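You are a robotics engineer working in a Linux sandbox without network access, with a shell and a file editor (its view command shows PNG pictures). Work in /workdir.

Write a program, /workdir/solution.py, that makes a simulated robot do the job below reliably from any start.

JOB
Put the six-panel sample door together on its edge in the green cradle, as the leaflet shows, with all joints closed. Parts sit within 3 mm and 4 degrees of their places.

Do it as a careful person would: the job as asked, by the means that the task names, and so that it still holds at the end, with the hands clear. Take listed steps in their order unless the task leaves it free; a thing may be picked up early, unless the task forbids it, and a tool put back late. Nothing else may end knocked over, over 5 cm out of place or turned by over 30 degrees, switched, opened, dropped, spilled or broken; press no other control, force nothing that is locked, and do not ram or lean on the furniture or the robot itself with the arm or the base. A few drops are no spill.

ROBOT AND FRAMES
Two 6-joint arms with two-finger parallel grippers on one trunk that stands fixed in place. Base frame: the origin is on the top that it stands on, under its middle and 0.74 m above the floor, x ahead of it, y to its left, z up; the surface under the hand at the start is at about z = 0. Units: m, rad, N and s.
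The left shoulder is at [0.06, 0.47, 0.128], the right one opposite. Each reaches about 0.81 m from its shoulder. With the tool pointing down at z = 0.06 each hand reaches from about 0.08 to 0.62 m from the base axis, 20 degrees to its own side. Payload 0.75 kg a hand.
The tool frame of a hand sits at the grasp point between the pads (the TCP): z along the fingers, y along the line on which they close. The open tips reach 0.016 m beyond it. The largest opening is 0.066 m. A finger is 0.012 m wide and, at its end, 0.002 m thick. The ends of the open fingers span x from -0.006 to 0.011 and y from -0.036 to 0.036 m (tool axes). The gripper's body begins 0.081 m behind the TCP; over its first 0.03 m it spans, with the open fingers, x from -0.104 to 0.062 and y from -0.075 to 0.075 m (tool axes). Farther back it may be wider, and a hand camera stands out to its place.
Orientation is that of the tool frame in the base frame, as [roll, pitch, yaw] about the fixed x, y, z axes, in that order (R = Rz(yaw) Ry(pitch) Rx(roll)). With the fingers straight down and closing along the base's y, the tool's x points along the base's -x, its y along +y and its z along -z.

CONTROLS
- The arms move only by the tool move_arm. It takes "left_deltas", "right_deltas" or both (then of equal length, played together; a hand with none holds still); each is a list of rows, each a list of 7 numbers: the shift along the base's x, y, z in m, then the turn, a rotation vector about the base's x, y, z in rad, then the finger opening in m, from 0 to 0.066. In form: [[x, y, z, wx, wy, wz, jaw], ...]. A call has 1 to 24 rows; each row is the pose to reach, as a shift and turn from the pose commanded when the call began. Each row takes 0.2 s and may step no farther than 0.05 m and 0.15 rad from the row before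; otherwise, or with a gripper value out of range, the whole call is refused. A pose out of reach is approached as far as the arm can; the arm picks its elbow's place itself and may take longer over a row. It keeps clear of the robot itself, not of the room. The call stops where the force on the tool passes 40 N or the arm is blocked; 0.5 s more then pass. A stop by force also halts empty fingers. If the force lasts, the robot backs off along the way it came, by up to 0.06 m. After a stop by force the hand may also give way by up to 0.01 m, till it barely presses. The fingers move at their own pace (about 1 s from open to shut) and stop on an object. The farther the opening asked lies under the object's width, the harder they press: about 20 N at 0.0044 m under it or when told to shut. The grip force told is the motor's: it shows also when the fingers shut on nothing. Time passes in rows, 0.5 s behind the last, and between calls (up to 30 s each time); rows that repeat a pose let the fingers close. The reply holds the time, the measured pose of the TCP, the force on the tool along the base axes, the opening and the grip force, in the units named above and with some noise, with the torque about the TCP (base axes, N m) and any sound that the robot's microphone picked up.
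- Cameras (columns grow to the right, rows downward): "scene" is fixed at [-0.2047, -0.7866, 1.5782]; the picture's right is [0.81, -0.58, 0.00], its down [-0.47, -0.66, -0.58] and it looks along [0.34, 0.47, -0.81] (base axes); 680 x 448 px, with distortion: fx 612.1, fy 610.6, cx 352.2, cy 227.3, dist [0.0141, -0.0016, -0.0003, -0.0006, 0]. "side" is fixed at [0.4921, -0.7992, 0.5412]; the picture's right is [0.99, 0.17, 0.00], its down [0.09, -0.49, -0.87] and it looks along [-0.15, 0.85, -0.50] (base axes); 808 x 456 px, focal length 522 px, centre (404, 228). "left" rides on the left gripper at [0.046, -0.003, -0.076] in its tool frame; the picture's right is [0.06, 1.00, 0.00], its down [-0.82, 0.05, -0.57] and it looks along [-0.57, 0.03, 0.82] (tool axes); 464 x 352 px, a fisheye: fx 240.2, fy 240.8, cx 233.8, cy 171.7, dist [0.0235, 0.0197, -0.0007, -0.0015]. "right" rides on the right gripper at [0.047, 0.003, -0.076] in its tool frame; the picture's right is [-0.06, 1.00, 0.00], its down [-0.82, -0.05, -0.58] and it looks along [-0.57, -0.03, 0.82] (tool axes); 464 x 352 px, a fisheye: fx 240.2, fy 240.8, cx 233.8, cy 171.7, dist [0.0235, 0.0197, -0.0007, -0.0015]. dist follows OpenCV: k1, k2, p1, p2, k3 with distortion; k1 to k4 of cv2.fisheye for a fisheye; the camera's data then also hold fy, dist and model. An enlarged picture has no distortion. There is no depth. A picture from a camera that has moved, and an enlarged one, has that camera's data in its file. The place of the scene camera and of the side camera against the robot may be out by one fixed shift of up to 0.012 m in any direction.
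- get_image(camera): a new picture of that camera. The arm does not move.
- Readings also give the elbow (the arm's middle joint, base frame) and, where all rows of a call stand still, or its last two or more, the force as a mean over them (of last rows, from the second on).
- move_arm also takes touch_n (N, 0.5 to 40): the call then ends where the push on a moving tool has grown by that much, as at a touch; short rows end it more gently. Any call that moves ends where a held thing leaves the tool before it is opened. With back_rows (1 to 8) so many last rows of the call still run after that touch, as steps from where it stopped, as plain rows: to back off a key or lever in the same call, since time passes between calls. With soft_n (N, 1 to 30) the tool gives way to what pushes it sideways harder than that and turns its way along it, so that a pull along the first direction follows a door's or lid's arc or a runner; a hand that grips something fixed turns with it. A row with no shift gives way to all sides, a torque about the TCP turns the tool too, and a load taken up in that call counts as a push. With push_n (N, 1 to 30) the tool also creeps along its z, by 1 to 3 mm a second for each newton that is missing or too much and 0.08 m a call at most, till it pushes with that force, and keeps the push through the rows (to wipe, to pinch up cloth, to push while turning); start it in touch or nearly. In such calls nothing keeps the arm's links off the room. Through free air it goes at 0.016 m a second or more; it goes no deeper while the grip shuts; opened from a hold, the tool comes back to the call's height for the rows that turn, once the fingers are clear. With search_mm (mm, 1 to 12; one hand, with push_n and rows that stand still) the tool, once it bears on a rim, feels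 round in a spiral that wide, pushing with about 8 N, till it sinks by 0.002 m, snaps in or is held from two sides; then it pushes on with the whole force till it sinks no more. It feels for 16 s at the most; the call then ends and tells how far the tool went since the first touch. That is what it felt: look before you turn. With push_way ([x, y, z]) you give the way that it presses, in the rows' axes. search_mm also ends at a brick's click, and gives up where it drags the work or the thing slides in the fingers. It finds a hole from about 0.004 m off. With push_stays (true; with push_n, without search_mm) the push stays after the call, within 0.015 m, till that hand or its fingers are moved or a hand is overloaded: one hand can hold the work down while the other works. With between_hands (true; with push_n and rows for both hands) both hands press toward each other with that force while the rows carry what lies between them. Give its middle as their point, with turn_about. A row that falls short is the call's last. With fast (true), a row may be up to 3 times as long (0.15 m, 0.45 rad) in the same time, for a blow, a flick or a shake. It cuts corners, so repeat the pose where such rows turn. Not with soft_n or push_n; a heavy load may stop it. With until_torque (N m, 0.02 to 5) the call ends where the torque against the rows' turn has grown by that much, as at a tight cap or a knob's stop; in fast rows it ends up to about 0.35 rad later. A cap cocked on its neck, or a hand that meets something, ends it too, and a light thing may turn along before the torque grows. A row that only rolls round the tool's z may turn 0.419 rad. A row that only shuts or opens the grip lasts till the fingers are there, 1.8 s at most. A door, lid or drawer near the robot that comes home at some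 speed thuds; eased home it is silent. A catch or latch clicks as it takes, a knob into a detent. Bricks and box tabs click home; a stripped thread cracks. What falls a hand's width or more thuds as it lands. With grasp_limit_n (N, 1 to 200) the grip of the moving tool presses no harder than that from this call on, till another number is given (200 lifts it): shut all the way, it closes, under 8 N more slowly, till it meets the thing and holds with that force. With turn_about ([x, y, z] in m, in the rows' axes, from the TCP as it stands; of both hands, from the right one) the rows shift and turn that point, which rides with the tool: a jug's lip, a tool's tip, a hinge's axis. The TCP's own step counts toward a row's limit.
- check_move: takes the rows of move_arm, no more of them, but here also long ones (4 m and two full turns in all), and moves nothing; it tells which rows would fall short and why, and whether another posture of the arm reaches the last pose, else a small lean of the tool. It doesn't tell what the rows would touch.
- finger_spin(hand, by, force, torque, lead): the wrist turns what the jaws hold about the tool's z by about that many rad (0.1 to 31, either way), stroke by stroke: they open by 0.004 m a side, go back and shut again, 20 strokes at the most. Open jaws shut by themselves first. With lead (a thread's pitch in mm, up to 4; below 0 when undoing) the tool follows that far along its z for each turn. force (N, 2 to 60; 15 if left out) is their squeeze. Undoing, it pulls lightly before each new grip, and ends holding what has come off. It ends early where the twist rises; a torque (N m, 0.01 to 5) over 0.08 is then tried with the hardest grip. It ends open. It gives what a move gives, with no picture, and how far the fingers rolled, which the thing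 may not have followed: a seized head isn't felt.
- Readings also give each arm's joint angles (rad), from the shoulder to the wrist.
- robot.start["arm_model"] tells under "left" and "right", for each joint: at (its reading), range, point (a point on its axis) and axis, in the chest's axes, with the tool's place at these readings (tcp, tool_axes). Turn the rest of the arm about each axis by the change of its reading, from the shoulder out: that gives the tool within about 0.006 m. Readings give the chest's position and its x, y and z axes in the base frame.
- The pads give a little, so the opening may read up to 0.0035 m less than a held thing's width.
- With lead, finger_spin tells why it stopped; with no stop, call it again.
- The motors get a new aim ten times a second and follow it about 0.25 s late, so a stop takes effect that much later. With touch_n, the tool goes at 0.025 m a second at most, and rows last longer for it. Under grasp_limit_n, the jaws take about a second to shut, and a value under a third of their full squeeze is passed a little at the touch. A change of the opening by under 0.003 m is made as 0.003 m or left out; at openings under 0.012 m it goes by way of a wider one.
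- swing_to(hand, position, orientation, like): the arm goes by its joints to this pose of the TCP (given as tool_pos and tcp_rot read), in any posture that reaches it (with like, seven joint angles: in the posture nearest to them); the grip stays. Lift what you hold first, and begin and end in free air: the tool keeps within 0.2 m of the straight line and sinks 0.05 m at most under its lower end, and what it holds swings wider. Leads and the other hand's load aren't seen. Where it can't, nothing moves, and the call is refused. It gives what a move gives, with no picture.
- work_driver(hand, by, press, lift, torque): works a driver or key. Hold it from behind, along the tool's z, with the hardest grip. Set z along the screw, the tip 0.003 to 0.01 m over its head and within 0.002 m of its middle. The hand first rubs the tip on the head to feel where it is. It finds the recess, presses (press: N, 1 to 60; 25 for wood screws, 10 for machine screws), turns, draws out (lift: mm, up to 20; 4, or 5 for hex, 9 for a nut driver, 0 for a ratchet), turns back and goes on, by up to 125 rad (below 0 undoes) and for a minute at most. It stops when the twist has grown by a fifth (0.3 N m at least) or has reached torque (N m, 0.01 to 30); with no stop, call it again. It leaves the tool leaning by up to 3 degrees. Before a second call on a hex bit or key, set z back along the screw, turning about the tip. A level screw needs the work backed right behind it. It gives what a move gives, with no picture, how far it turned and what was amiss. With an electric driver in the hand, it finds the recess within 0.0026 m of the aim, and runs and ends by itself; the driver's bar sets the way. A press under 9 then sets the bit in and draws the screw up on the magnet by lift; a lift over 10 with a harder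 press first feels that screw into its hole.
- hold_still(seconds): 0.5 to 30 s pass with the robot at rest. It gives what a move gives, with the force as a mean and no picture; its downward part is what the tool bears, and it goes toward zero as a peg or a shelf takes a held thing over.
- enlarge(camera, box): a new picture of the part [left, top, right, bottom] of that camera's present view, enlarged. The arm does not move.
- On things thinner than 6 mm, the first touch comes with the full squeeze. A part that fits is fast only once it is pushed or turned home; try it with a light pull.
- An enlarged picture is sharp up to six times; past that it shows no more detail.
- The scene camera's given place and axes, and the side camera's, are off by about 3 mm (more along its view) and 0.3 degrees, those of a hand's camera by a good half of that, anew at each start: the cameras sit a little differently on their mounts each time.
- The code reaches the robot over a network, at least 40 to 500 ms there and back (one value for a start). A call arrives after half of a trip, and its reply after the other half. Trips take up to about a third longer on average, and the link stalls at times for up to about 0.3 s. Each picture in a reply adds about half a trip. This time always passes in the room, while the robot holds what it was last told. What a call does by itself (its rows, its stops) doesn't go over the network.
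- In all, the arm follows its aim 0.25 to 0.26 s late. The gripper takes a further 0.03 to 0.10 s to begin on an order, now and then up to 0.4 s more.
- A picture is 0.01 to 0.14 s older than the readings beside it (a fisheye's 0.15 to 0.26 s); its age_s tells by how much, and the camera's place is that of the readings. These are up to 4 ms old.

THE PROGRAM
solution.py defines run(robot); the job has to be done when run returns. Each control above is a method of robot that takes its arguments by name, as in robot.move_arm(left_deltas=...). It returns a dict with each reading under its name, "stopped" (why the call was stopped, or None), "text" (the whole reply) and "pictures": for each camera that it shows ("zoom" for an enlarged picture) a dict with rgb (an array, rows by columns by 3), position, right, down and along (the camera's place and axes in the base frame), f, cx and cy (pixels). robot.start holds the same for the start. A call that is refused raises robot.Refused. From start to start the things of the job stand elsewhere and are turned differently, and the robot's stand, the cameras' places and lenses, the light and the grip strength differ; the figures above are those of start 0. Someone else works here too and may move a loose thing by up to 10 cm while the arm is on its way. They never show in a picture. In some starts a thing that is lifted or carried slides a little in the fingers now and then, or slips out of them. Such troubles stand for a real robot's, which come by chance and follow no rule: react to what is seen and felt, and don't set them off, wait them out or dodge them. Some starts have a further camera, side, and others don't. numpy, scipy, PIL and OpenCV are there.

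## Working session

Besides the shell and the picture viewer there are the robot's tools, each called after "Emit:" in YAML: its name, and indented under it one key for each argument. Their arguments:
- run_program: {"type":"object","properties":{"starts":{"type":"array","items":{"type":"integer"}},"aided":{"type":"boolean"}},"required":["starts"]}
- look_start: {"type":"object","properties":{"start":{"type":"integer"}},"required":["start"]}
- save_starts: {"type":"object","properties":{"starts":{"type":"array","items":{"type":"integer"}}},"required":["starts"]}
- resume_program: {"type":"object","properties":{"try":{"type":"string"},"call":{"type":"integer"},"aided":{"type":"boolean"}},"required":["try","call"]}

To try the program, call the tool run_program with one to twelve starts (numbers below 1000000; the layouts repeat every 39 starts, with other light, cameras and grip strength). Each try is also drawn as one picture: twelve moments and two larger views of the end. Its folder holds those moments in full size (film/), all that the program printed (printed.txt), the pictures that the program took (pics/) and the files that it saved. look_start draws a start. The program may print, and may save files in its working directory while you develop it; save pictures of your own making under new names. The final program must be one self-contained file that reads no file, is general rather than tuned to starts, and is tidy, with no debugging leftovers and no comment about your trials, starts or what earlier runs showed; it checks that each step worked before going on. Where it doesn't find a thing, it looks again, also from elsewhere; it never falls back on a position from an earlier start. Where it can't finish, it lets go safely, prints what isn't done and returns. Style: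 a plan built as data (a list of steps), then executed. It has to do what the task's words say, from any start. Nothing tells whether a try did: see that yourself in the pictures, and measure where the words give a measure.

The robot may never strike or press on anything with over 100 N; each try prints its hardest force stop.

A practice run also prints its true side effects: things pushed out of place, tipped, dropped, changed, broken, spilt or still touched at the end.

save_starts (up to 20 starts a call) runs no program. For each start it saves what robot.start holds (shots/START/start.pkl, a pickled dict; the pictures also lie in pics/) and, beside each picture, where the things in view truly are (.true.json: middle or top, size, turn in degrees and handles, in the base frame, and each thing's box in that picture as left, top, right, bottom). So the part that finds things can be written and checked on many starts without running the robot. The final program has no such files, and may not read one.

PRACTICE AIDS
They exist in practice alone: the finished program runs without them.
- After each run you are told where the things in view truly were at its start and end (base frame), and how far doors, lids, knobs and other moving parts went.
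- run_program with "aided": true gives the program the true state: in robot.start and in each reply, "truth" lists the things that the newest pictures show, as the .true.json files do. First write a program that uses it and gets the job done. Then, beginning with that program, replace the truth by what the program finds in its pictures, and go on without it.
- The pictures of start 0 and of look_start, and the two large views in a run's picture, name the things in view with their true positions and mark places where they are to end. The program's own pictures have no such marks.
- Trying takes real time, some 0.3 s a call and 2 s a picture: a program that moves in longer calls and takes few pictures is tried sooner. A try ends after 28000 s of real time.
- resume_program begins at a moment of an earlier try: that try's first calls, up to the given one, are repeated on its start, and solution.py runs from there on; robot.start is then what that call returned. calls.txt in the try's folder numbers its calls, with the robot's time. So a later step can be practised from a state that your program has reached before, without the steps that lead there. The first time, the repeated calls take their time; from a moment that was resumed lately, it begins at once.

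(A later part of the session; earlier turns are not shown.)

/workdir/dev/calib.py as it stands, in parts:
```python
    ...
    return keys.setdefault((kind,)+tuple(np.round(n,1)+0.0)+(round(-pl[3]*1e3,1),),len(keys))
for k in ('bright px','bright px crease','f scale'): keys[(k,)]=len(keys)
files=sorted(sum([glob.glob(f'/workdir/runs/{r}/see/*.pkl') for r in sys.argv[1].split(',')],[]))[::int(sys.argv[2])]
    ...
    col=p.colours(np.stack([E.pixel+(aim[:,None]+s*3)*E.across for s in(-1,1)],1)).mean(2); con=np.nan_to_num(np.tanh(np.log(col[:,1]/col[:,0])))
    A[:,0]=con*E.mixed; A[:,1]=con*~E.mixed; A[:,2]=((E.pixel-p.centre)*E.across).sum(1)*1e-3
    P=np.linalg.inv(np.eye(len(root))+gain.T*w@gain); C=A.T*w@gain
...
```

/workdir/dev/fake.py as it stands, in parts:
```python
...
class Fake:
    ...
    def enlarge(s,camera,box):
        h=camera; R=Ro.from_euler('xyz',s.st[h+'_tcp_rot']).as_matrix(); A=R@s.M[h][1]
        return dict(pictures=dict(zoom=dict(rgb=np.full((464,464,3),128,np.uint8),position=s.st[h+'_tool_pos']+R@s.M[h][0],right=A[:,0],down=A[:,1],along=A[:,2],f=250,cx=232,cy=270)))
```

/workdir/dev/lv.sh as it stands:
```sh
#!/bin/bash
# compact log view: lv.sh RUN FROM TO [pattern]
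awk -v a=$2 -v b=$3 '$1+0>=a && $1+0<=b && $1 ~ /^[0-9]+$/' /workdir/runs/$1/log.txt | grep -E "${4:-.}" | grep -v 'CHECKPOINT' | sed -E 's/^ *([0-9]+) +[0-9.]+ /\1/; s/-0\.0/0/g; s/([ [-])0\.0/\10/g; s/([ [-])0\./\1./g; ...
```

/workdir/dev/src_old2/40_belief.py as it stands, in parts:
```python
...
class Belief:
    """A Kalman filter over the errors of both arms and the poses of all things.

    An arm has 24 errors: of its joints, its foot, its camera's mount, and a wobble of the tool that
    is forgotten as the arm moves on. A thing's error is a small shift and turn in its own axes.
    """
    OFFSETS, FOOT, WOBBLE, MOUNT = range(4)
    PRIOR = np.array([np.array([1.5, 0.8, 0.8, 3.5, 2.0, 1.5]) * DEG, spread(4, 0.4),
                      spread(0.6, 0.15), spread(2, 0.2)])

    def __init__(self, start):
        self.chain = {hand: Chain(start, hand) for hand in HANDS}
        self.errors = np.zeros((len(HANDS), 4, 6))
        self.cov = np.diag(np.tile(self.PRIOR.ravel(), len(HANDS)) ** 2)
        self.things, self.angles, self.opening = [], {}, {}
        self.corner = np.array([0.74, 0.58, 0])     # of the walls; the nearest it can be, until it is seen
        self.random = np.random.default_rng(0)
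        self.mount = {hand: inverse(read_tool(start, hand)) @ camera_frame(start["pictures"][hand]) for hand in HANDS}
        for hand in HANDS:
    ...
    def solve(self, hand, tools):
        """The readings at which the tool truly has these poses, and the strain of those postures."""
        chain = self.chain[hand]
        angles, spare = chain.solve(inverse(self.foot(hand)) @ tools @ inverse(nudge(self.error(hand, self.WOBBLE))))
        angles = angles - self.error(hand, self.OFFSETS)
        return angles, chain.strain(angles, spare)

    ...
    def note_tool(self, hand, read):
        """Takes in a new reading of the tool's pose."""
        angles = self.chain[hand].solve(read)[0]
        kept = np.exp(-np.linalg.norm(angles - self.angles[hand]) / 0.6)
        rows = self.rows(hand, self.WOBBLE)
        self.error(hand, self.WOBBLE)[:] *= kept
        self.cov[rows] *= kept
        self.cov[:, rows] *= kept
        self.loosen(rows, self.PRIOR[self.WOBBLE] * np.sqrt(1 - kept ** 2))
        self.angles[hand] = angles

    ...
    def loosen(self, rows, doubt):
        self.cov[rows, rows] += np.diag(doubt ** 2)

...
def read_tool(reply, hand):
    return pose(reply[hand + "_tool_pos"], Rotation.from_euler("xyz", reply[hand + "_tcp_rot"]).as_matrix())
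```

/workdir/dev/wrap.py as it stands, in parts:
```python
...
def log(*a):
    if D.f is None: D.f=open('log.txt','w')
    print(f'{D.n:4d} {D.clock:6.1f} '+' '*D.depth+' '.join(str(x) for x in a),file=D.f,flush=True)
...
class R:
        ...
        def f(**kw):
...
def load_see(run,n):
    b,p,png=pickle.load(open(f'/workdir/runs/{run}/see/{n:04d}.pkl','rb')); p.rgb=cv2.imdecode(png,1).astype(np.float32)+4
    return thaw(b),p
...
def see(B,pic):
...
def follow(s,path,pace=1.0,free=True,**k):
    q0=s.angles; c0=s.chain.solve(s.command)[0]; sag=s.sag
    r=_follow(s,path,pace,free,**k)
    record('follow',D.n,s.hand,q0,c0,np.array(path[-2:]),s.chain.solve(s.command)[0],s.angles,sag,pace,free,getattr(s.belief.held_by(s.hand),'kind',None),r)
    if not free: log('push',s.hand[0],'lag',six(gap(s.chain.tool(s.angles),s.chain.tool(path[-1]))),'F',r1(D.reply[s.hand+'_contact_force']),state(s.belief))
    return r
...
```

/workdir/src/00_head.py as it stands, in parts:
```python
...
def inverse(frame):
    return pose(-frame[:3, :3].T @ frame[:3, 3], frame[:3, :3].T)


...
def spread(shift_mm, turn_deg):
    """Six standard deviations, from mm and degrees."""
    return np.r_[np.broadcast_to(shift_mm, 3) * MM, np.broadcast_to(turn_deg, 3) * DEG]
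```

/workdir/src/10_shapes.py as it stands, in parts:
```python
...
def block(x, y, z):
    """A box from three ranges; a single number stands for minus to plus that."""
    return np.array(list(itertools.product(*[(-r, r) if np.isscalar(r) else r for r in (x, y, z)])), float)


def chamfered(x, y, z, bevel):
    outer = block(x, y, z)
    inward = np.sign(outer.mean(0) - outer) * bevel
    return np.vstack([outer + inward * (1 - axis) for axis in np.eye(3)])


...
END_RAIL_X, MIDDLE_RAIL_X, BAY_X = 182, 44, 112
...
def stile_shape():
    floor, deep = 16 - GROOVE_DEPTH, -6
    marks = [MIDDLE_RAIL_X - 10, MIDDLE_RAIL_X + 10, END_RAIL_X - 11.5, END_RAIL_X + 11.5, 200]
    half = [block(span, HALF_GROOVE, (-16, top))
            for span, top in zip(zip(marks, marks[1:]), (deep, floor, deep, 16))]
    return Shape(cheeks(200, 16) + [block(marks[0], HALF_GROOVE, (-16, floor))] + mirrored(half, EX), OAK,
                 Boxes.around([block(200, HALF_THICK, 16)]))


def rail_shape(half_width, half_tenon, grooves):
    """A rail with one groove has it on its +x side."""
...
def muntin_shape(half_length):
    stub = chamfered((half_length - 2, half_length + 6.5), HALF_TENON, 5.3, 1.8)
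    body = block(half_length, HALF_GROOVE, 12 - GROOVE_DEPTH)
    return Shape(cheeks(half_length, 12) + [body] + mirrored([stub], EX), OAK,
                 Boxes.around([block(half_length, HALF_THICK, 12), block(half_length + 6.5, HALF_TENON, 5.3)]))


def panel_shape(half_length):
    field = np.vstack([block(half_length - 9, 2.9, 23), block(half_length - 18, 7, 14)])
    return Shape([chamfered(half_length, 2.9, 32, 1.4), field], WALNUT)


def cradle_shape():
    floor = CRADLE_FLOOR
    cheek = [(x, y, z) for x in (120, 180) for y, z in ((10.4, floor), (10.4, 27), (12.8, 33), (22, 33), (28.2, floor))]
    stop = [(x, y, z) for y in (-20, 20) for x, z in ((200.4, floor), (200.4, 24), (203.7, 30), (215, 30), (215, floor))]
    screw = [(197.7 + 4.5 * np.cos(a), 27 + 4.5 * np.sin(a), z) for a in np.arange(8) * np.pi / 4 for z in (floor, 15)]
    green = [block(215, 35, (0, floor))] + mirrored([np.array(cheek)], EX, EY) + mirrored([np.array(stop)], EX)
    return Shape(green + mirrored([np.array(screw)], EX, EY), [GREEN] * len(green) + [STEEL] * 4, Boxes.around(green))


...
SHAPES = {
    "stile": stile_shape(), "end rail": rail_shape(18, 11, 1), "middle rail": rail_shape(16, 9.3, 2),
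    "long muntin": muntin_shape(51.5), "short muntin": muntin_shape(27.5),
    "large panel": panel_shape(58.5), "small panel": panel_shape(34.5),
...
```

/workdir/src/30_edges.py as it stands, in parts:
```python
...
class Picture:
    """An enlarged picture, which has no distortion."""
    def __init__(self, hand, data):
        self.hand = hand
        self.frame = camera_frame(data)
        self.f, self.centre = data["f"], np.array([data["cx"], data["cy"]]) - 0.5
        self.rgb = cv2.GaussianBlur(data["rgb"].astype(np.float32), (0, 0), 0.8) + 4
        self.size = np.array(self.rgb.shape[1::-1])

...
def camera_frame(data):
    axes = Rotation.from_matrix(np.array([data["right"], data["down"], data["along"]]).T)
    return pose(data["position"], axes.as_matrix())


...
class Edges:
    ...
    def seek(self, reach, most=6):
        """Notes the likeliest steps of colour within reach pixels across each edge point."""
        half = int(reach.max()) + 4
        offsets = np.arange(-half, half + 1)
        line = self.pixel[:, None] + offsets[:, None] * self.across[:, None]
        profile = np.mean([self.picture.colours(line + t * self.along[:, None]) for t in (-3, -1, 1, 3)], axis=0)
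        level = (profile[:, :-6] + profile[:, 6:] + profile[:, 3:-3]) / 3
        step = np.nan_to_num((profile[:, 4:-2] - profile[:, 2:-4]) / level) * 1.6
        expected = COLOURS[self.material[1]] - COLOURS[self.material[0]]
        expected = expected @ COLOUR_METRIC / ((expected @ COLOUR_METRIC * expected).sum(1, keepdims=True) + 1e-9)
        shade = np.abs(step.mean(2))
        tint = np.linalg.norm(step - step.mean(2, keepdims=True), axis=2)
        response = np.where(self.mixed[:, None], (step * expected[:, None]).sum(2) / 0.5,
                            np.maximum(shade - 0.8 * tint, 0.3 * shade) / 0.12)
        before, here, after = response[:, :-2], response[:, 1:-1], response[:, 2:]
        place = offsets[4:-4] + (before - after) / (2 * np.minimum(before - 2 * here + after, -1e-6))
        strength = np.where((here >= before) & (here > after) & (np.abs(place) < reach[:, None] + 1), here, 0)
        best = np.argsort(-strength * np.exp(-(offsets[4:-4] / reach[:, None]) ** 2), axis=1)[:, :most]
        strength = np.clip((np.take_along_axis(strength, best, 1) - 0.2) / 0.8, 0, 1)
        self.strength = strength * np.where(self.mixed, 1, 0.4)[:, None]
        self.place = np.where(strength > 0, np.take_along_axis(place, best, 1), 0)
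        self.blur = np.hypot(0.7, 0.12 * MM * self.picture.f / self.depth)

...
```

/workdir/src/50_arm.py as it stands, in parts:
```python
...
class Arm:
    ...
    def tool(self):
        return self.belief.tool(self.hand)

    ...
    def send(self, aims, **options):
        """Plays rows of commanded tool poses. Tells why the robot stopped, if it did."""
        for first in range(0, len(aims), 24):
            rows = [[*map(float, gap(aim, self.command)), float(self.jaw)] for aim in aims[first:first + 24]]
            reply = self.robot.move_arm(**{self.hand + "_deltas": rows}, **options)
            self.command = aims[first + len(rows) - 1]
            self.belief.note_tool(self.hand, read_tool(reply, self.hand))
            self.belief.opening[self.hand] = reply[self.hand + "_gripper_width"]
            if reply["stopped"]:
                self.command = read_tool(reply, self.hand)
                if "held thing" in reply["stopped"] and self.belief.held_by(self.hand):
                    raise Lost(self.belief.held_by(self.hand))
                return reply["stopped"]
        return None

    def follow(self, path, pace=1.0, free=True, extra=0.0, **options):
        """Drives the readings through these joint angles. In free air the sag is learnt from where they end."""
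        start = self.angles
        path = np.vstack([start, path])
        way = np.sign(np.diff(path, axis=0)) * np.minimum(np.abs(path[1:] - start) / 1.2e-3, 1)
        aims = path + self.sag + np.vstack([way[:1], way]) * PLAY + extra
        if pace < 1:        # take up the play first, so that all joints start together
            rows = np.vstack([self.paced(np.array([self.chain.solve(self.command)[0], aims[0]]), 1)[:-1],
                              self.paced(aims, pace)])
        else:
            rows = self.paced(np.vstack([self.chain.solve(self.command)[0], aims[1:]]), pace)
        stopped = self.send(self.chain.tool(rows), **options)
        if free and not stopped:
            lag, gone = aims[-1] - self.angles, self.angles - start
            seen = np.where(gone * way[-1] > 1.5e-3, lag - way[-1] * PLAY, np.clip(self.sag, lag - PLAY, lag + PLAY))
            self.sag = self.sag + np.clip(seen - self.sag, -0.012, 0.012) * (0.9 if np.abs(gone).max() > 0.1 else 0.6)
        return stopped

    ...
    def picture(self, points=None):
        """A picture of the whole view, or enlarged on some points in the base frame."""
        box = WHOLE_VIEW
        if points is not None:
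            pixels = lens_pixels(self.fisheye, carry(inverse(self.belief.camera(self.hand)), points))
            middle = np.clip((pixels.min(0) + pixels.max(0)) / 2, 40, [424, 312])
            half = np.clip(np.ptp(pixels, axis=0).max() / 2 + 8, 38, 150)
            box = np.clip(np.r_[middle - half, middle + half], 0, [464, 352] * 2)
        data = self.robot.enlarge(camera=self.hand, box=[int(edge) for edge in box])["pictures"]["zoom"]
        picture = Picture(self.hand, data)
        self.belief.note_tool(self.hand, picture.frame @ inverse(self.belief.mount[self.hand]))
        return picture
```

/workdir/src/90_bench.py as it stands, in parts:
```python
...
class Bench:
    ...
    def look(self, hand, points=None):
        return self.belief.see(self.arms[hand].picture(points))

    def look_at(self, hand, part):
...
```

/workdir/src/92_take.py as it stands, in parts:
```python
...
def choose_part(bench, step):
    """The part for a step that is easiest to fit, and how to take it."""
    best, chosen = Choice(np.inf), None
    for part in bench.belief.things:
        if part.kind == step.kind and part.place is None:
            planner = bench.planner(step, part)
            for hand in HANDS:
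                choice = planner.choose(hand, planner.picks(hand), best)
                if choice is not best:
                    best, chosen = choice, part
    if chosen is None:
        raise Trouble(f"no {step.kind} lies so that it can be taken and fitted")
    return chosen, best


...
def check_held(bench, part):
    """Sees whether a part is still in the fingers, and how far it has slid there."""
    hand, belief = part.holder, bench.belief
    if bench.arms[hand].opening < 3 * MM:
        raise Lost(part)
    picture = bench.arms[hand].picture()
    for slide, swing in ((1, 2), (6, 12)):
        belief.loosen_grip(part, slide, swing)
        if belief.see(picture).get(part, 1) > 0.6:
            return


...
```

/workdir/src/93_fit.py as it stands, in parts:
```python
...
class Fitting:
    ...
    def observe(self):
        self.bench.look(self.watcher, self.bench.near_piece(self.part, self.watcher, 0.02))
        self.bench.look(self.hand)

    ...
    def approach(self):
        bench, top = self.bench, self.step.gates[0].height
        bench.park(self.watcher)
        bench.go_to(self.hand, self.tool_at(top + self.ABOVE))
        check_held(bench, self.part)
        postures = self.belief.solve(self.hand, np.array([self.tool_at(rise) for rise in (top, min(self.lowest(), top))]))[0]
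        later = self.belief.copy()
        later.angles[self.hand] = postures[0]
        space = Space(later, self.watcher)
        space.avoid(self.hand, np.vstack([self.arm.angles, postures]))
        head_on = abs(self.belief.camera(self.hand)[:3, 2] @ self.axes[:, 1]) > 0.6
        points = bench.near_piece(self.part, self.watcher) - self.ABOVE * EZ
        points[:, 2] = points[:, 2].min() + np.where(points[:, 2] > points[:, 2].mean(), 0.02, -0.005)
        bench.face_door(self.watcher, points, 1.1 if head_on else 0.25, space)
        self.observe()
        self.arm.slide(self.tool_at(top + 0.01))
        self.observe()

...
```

```bash
cd /workdir; cat > dev/sub.py <<'E'
def sub(p,*pairs):
    p='/workdir/'+p; s=open(p).read()
    for a,b in zip(pairs[::2],pairs[1::2]):
        assert s.count(a)>=1,(p,a); s=s.replace(a,b)
    open(p,'w').write(s)
E
python - <<'E'
import sys; sys.path.insert(0,'dev'); from sub import sub
sub('src/10_shapes.py',"MIDDLE_RAIL_X - 10, MIDDLE_RAIL_X + 10,","MIDDLE_RAIL_X - 9.5, MIDDLE_RAIL_X + 9.5,","rail_shape(16, 9.3, 2)","rail_shape(16, 9, 2)",
 "muntin_shape(51.5)","muntin_shape(51.4)","muntin_shape(27.5)","muntin_shape(27.4)",
 "block(half_length - 9, 2.9, 23), block(half_length - 18, 7, 14)","block(half_length - 8.5, 3, 23.5), block(half_length - 18, 7, 14.2)","chamfered(half_length, 2.9, 32, 1.4)","chamfered(half_length, 3, 32.1, 1.1)",
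 "for x in (120, 180) for y, z in ((10.4, floor), (10.4, 27), (12.8, 33), (22, 33), (28.2, floor))]","for x in (119.7, 179.7)\n             for y, z in ((10.3, floor), (10.3, 27), (12.8, 33.2), (22, 33.2), (28.3, floor))]",
 "stop = [(x, y, z) for y in (-20, 20) for x, z in ((200.4, floor), (200.4, 24), (203.7, 30), (215, 30), (215, floor))]","stop = [(x, y, z) for y in (-20, 20)\n            for x, z in ((200.3, floor), (200.3, 24), (203.3, 30.2), (214.6, 30.2), (214.6, floor))]",
 "block(215, 35, (0, floor))","block(214.6, 35, (0, floor))")
sub('dev/calib.py',"('bright px','bright px crease','f scale')","('bright px','bright px crease','bright zoom')","A[:,2]=((E.pixel-p.centre)*E.across).sum(1)*1e-3","A[:,2]=con*E.mixed*(p.f/250-1)")
sub('src/30_edges.py',"""        before, here, after = response[:, :-2], response[:, 1:-1], response[:, 2:]
""","""        before, here, after = response[:, :-2], response[:, 1:-1], response[:, 2:]
""")
E
python dev/calib.py 016_start0,016_start3,016_start13 2 | head -4 | cut -c1-100; python - <<'E'
import sys; sys.path.insert(0,'/workdir/dev')
from wrap import *
print([round(load_see('016_start0',int(f[-8:-4]))[1].f) for f in sorted(glob.glob('/workdir/runs/016_start0/see/*'))[20:60]])
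E
```

```text
bright px:   -0.57 | 
bright px crease:   -0.21 | 
bright zoom:   -0.20 | 
[575, 253, 576, 253, 253, 253, 253, 253, 253, 253, 253, 325, 253, 363, 253, 405, 253, 424, 253, 430, 253, 253, 253, 253, 253, 209, 253, 204, 253, 283, 253, 276, 253, 292, 253, 312, 253, 316, 253, 253]
```

```bash
cd /workdir; python - <<'E'
import sys; sys.path.insert(0,'dev'); from sub import sub
sub('src/30_edges.py',"""        strength = np.where((here >= before)""","""        contrast = np.nan_to_num(np.tanh(np.log(profile[:, 7:-1].mean(2) / profile[:, 1:-7].mean(2))))
        place += contrast * np.where(self.mixed, 0.37 + self.picture.f / 1250, 0.2)[:, None]    # bright sides swell
        strength = np.where((here >= before)""")
sub('src/40_belief.py',"""        self.loosen(rows, self.PRIOR[self.WOBBLE] * np.sqrt(1 - kept ** 2))
""","""        self.loosen(rows, np.hypot(self.PRIOR[self.WOBBLE] * np.sqrt(1 - kept ** 2), self.NOISE))
""","""                      spread(0.6, 0.15), spread(2, 0.2)])
""","""                      spread(0.6, 0.15), spread(2, 0.2)])
    NOISE = spread(0.1, 0.04)       # of one reading
""")
sub('src/50_arm.py',"""            self.belief.note_tool(self.hand, read_tool(reply, self.hand))
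""","""            for hand in HANDS:
                self.belief.note_tool(hand, read_tool(reply, hand))
""","""        data = self.robot.enlarge(camera=self.hand, box=[int(edge) for edge in box])["pictures"]["zoom"]
        picture = Picture(self.hand, data)
        self.belief.note_tool(self.hand, picture.frame @ inverse(self.belief.mount[self.hand]))
        return picture
""","""        return Picture(self.hand, self.robot.enlarge(camera=self.hand, box=[int(edge) for edge in box])["pictures"]["zoom"])
""","""        stopped = self.send(self.chain.tool(rows), **options)
""","""        rows = np.vstack([rows, aims[-1], path[-1] + self.sag])       # at last the joints relax, or they would creep on
        stopped = self.send(self.chain.tool(rows), **options)
""")
sub('src/30_edges.py',"        self.frame = camera_frame(data)\n","")
sub('src/90_bench.py',"""        return self.belief.see(self.arms[hand].picture(points))
""","""        \"\"\"Takes in a new picture. A held part that it does not show where expected may have slid in the fingers.\"\"\"
        picture = self.arms[hand].picture(points)
        support = self.belief.see(picture)
        slid = [thing for thing, share in support.items() if thing.holder and share < 0.55]
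        for thing in slid:
            self.belief.loosen_grip(thing, 5, 8)
        return self.belief.see(picture) if slid else support
""")
sub('src/92_take.py',"""    picture = bench.arms[hand].picture()
    for slide, swing in ((1, 2), (6, 12)):
        belief.loosen_grip(part, slide, swing)
        if belief.see(picture).get(part, 1) > 0.6:
            return
""","""    belief.loosen_grip(part, 1, 2)
    bench.look(hand)
""")
sub('src/93_fit.py',"""0.25, space)
        self.observe()""","""0.25, space)
        self.belief.loosen_grip(self.part, 1.5, 2)
        self.observe()""")
sub('dev/wrap.py',"np.array(path[-2:]),s.chain.solve(s.command)[0],s.angles","np.array(path[-2:]),None,s.angles")
E
dev/lv.sh 016_start0 262 290 | cut -c1-135; python dev/ov.py 016_start0 "[274,276,279,280,281,282]" 4 450
```

```text
262 see l dT [.1 0] off [-.6 .2 -.2 0 -.5 -.2]
262 -> True
262STEP 5 lower left panel
262pick large panel cost 10.2 right w14 at [-18 0 5] z[.87 00 -.50] meet [243 -29 260] next w14 at [18 -0 -9] z[.17 00 .98]
263 grasp right large panel
264 jaw r 66 -> 65.5 F .1
266 see r dT [.4 .1] 
267 jaw r 26 -> 25.4 F 0
269 see r dT [.3 .1] 
271 settle 2 .9 [-1.0 -2.5 4.3 -.2 1.0 .1] -> [-.4 -.7 -.6 -.7 .8 -.4]
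272 push r lag [-.6 -.6 .6 0 .4 0] F [.6 -.3 1.1] 
273 see r dT [.3 0] 
273 settle 0 .7 [-.3 -.6 .7 -.1 .3 -.1] -> [-.3 -.6 .7 -.1 .3 -.1]
274 jaw r 0 -> 13.3 F 20.2
275 push r lag [-3.5 .5 .5 0 0 .2] F [.2 .6 -2.5] 
276 see r *largep:9 dT [.5 .2] slip [-.6 -.4 .2 -1.2 .3 -1.5] 
276hand_over large panel cost 9.4 right w14 at [-19 -0 4] z[.86 02 -.51] meet [213 -11 221] next w14 at [18 -0 -9] z[.17 00 .98]
278 see r *largep:9 dT [.6 .1] slip [-.7 .1 .7 -.1 .7 -.1] 
278 grasp left large panel
279 jaw l 66 -> 65.5 F .1
281 see l *largep:4 dT [.5 .2] slip [.2 .3 .8 1.4 -.6 1.8] 
281 TROUBLE in grasp a large panel is not where it was
281 TROUBLE in hand_over a large panel is not where it was
281relocate large panel
282 !! right None ['heard: thud'] F [-.4 -1.1 -.7]
282 jaw r 66 -> 65.9 F 0
290pick large panel cost 10.2 right w14 at [18 0 5] z[-.64 00 -.77] meet [217 76 312] next w14 at [-18 0 -9] z[-.17 00 .98]
290 grasp right large panel
```

View /tmp/m.png

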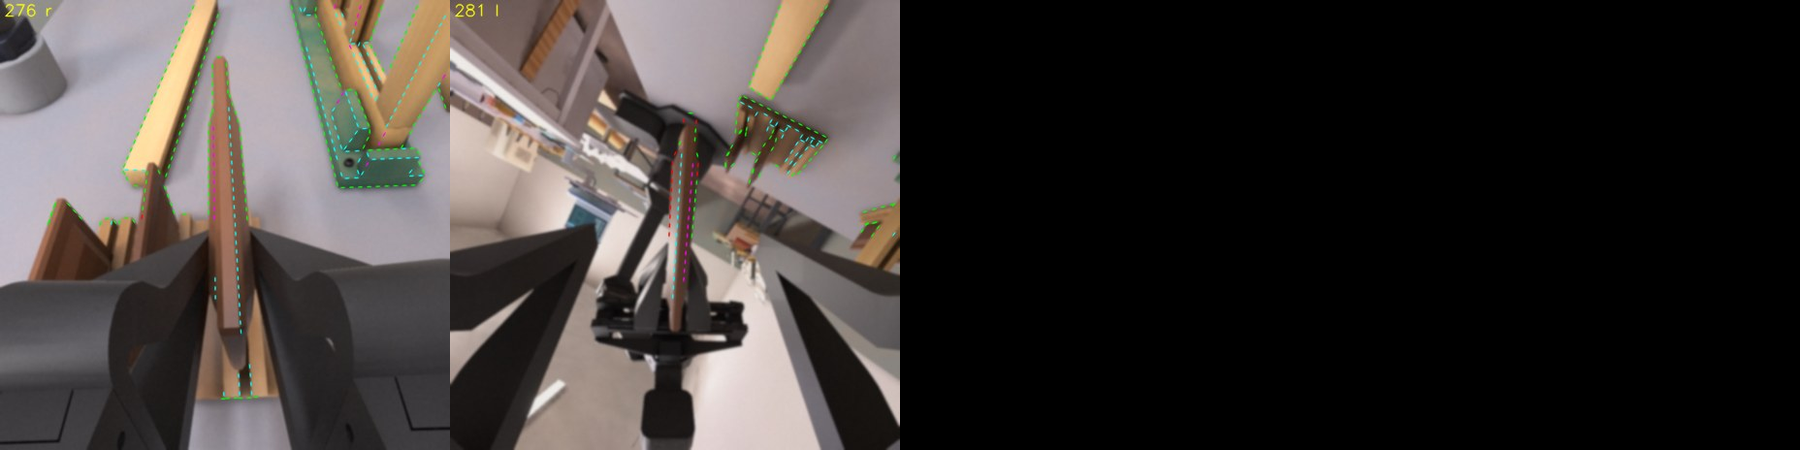

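```bash
cd /workdir; dev/lv.sh 016_start3 343 617 'pick|hand_over|STEP' ; dev/lv.sh 016_start0 290 543 'pick|hand_over|STEP'|head -9; dev/lv.sh 016_start0 505 543 'stroke|push|seated|->' | cut -c1-130
```

```text
343STEP 5 lower left panel
343pick large panel cost 12.6 right w14 at [-18 0 0] z[.34 00 -.94] meet [269 34 225] next w14 at [36 -0 -4] z[.34 00 .94]
358hand_over large panel cost 12.3 right w14 at [-17 -1 -1] z[.34 01 -.94] meet [282 -18 190] next w14 at [36 -0 -4] z[.34 00 .94]
374hand_over large panel cost 16.4 left w14 at [35 -0 -4] z[.32 01 .95] meet [301 24 218] next w14 at [-18 0 0] z[.77 00 -.64]
392hand_over large panel cost 12.1 right w14 at [-18 -0 -1] z[.78 00 -.63] meet [266 51 216] next w14 at [36 -0 -4] z[.34 00 .94]
436STEP 6 lower middle panel
436pick small panel cost 15.7 right w14 at [-6 0 5] z[-.34 00 -.94]
484STEP 7 lower right panel
484pick large panel cost 4.1 right w14 at [0 0 5] z[.17 00 -.98]
531STEP 8 left muntin
531pick long muntin cost 1.7 left w20 at [0 0 0] z[.17 00 -.98]
544hand_over long muntin cost 11.3 left w20 at [-0 -0 -0] z[.17 00 -.99] meet [243 -2 329] next w20 at [40 0 0] z[-.94 00 .34]
561hand_over long muntin cost 5.9 right w20 at [37 0 -1] z[-.94 00 .33] meet [239 -0 220] next w20 at [-20 0 0] z[-.17 00 -.98]
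580hand_over long muntin cost 11.2 left w20 at [-19 -1 -1] z[-.16 01 -.99] meet [252 24 194] next w20 at [20 0 -4] z[-.98 00 -.17]
600hand_over long muntin cost 6.1 right w20 at [21 -0 -5] z[-.99 00 -.17] meet [278 -13 240] next w20 at [-20 0 0] z[-.17 00 -.98]
290pick large panel cost 10.2 right w14 at [18 0 5] z[-.64 00 -.77] meet [217 76 312] next w14 at [-18 0 -9] z[-.17 00 .98]
302hand_over large panel cost 9.6 right w14 at [17 0 4] z[-.65 00 -.76] meet [326 -4 293] next w14 at [-18 0 -9] z[-.17 00 .98]
345STEP 6 lower middle panel
345pick small panel cost 19.3 right w14 at [-6 0 9] z[-.64 00 -.77]
387STEP 7 lower right panel
387pick large panel cost 7.5 right w14 at [18 0 5] z[.34 00 -.94]
432STEP 8 left muntin
432pick long muntin cost .9 left w20 at [0 0 0] z[.17 00 -.98]
436 TROUBLE in pick a long muntin is not where it was
506 settle 1 .9 [.5 -.5 3.7 .8 -1.4 0] -> [-.2 -.5 .5 .5 -1.1 0]
507 push l lag [-1.2 -.7 -.5 -.1 .3 .1] F [-2.6 -.4 .2] 
510 settle 2 .7 [-.5 -1.5 .6 -.5 -.5 0] -> [-.4 -.6 -.6 -.4 -.3 -.1]
511 jaw l 0 -> 19.1 F 20.8
512 push l lag [-.9 -.2 -2.0 -.1 .3 -.1] F [-.2 .2 -2.9] 
522stroke [88] aim [0 -4.0]
523settle 1 .9 [0 -2.6 6.7 -.2 .1 .3] -> [1.1 -.6 .2 0 .2 .3]
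524push l lag [.6 .5 -2.7 .2 .1 .1] F [2.1 -1.0 -.4] off [-.6 .7 78.3 -.2 .1 .1]
526stroked [-1.5 .4 79.1 -1.5 1.1 76.9]
526stroke [75, 68] aim [0 0]
529settle 3 .9 [.8 1.5 -1.0 1.1 .4 .3] -> [0 .2 -.9 .5 .5 -.1]
530push l lag [-.7 .3 1.4 -.3 -.2 .1] F [2.5 -2.8 .4] off [-.3 -.7 62.5 .2 -.3 .1]
532stroked [.2 .1 61.7 .2 -.4 63.6]
533push l lag [.1 1.0 3.3 -.4 -.3 .2] F [0 .5 3.4] off [-.6 -.1 -.9 .3 -.5 .2]
536 jaw l 31 -> 31.2 F .1
537 push l lag [-2.2 -.2 .8 -.1 -.4 0] F [.1 .3 -1.3] off [.1 -.4 -1.0 .2 -.3 .1]
538is_seated long muntin right
543 -> False
```

```bash
cd /workdir; ls; wc -l src/*.py dev/*.py; ls runs | tail -20; df -h . | tail -1
```

```text
dev
pics
runs
shots
solution.py
src
start0
   110 src/00_head.py
   206 src/10_shapes.py
    77 src/20_kin.py
   188 src/30_edges.py
   268 src/40_belief.py
   125 src/50_arm.py
   104 src/60_space.py
   217 src/70_search.py
   181 src/80_plan.py
    53 src/85_steps.py
   112 src/90_bench.py
    82 src/91_find.py
    95 src/92_take.py
   140 src/93_fit.py
    21 src/95_job.py
    98 dev/base.py
    57 dev/belief0.py
    72 dev/bundle.py
    44 dev/bundle2.py
    37 dev/calib.py
    24 dev/cradle_fit.py
    13 dev/driver.py
    21 dev/fake.py
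    29 dev/kinfit.py
     7 dev/lib.py
    11 dev/mont.py
    14 dev/ortho.py
     9 dev/ov.py
    12 dev/pm.py
    35 dev/sag.py
    20 dev/stats.py
     5 dev/sub.py
    44 dev/sysid.py
    15 dev/t_backlash.py
    23 dev/t_plan.py
    39 dev/t_search.py
    15 dev/t_see.py
    20 dev/top.py
   147 dev/wrap.py
  2790 total
009_start33
009_start5
009_start8
010_start0
011_start0
011_start3
012_start0
012_start13
012_start3
012_start8
013_start0
013_start13
013_start3
013_start8
014_start0
015_start13
016_start0
016_start13
016_start3
017_start13
/dev/vda        252G  3.2G   78G   4% /
```

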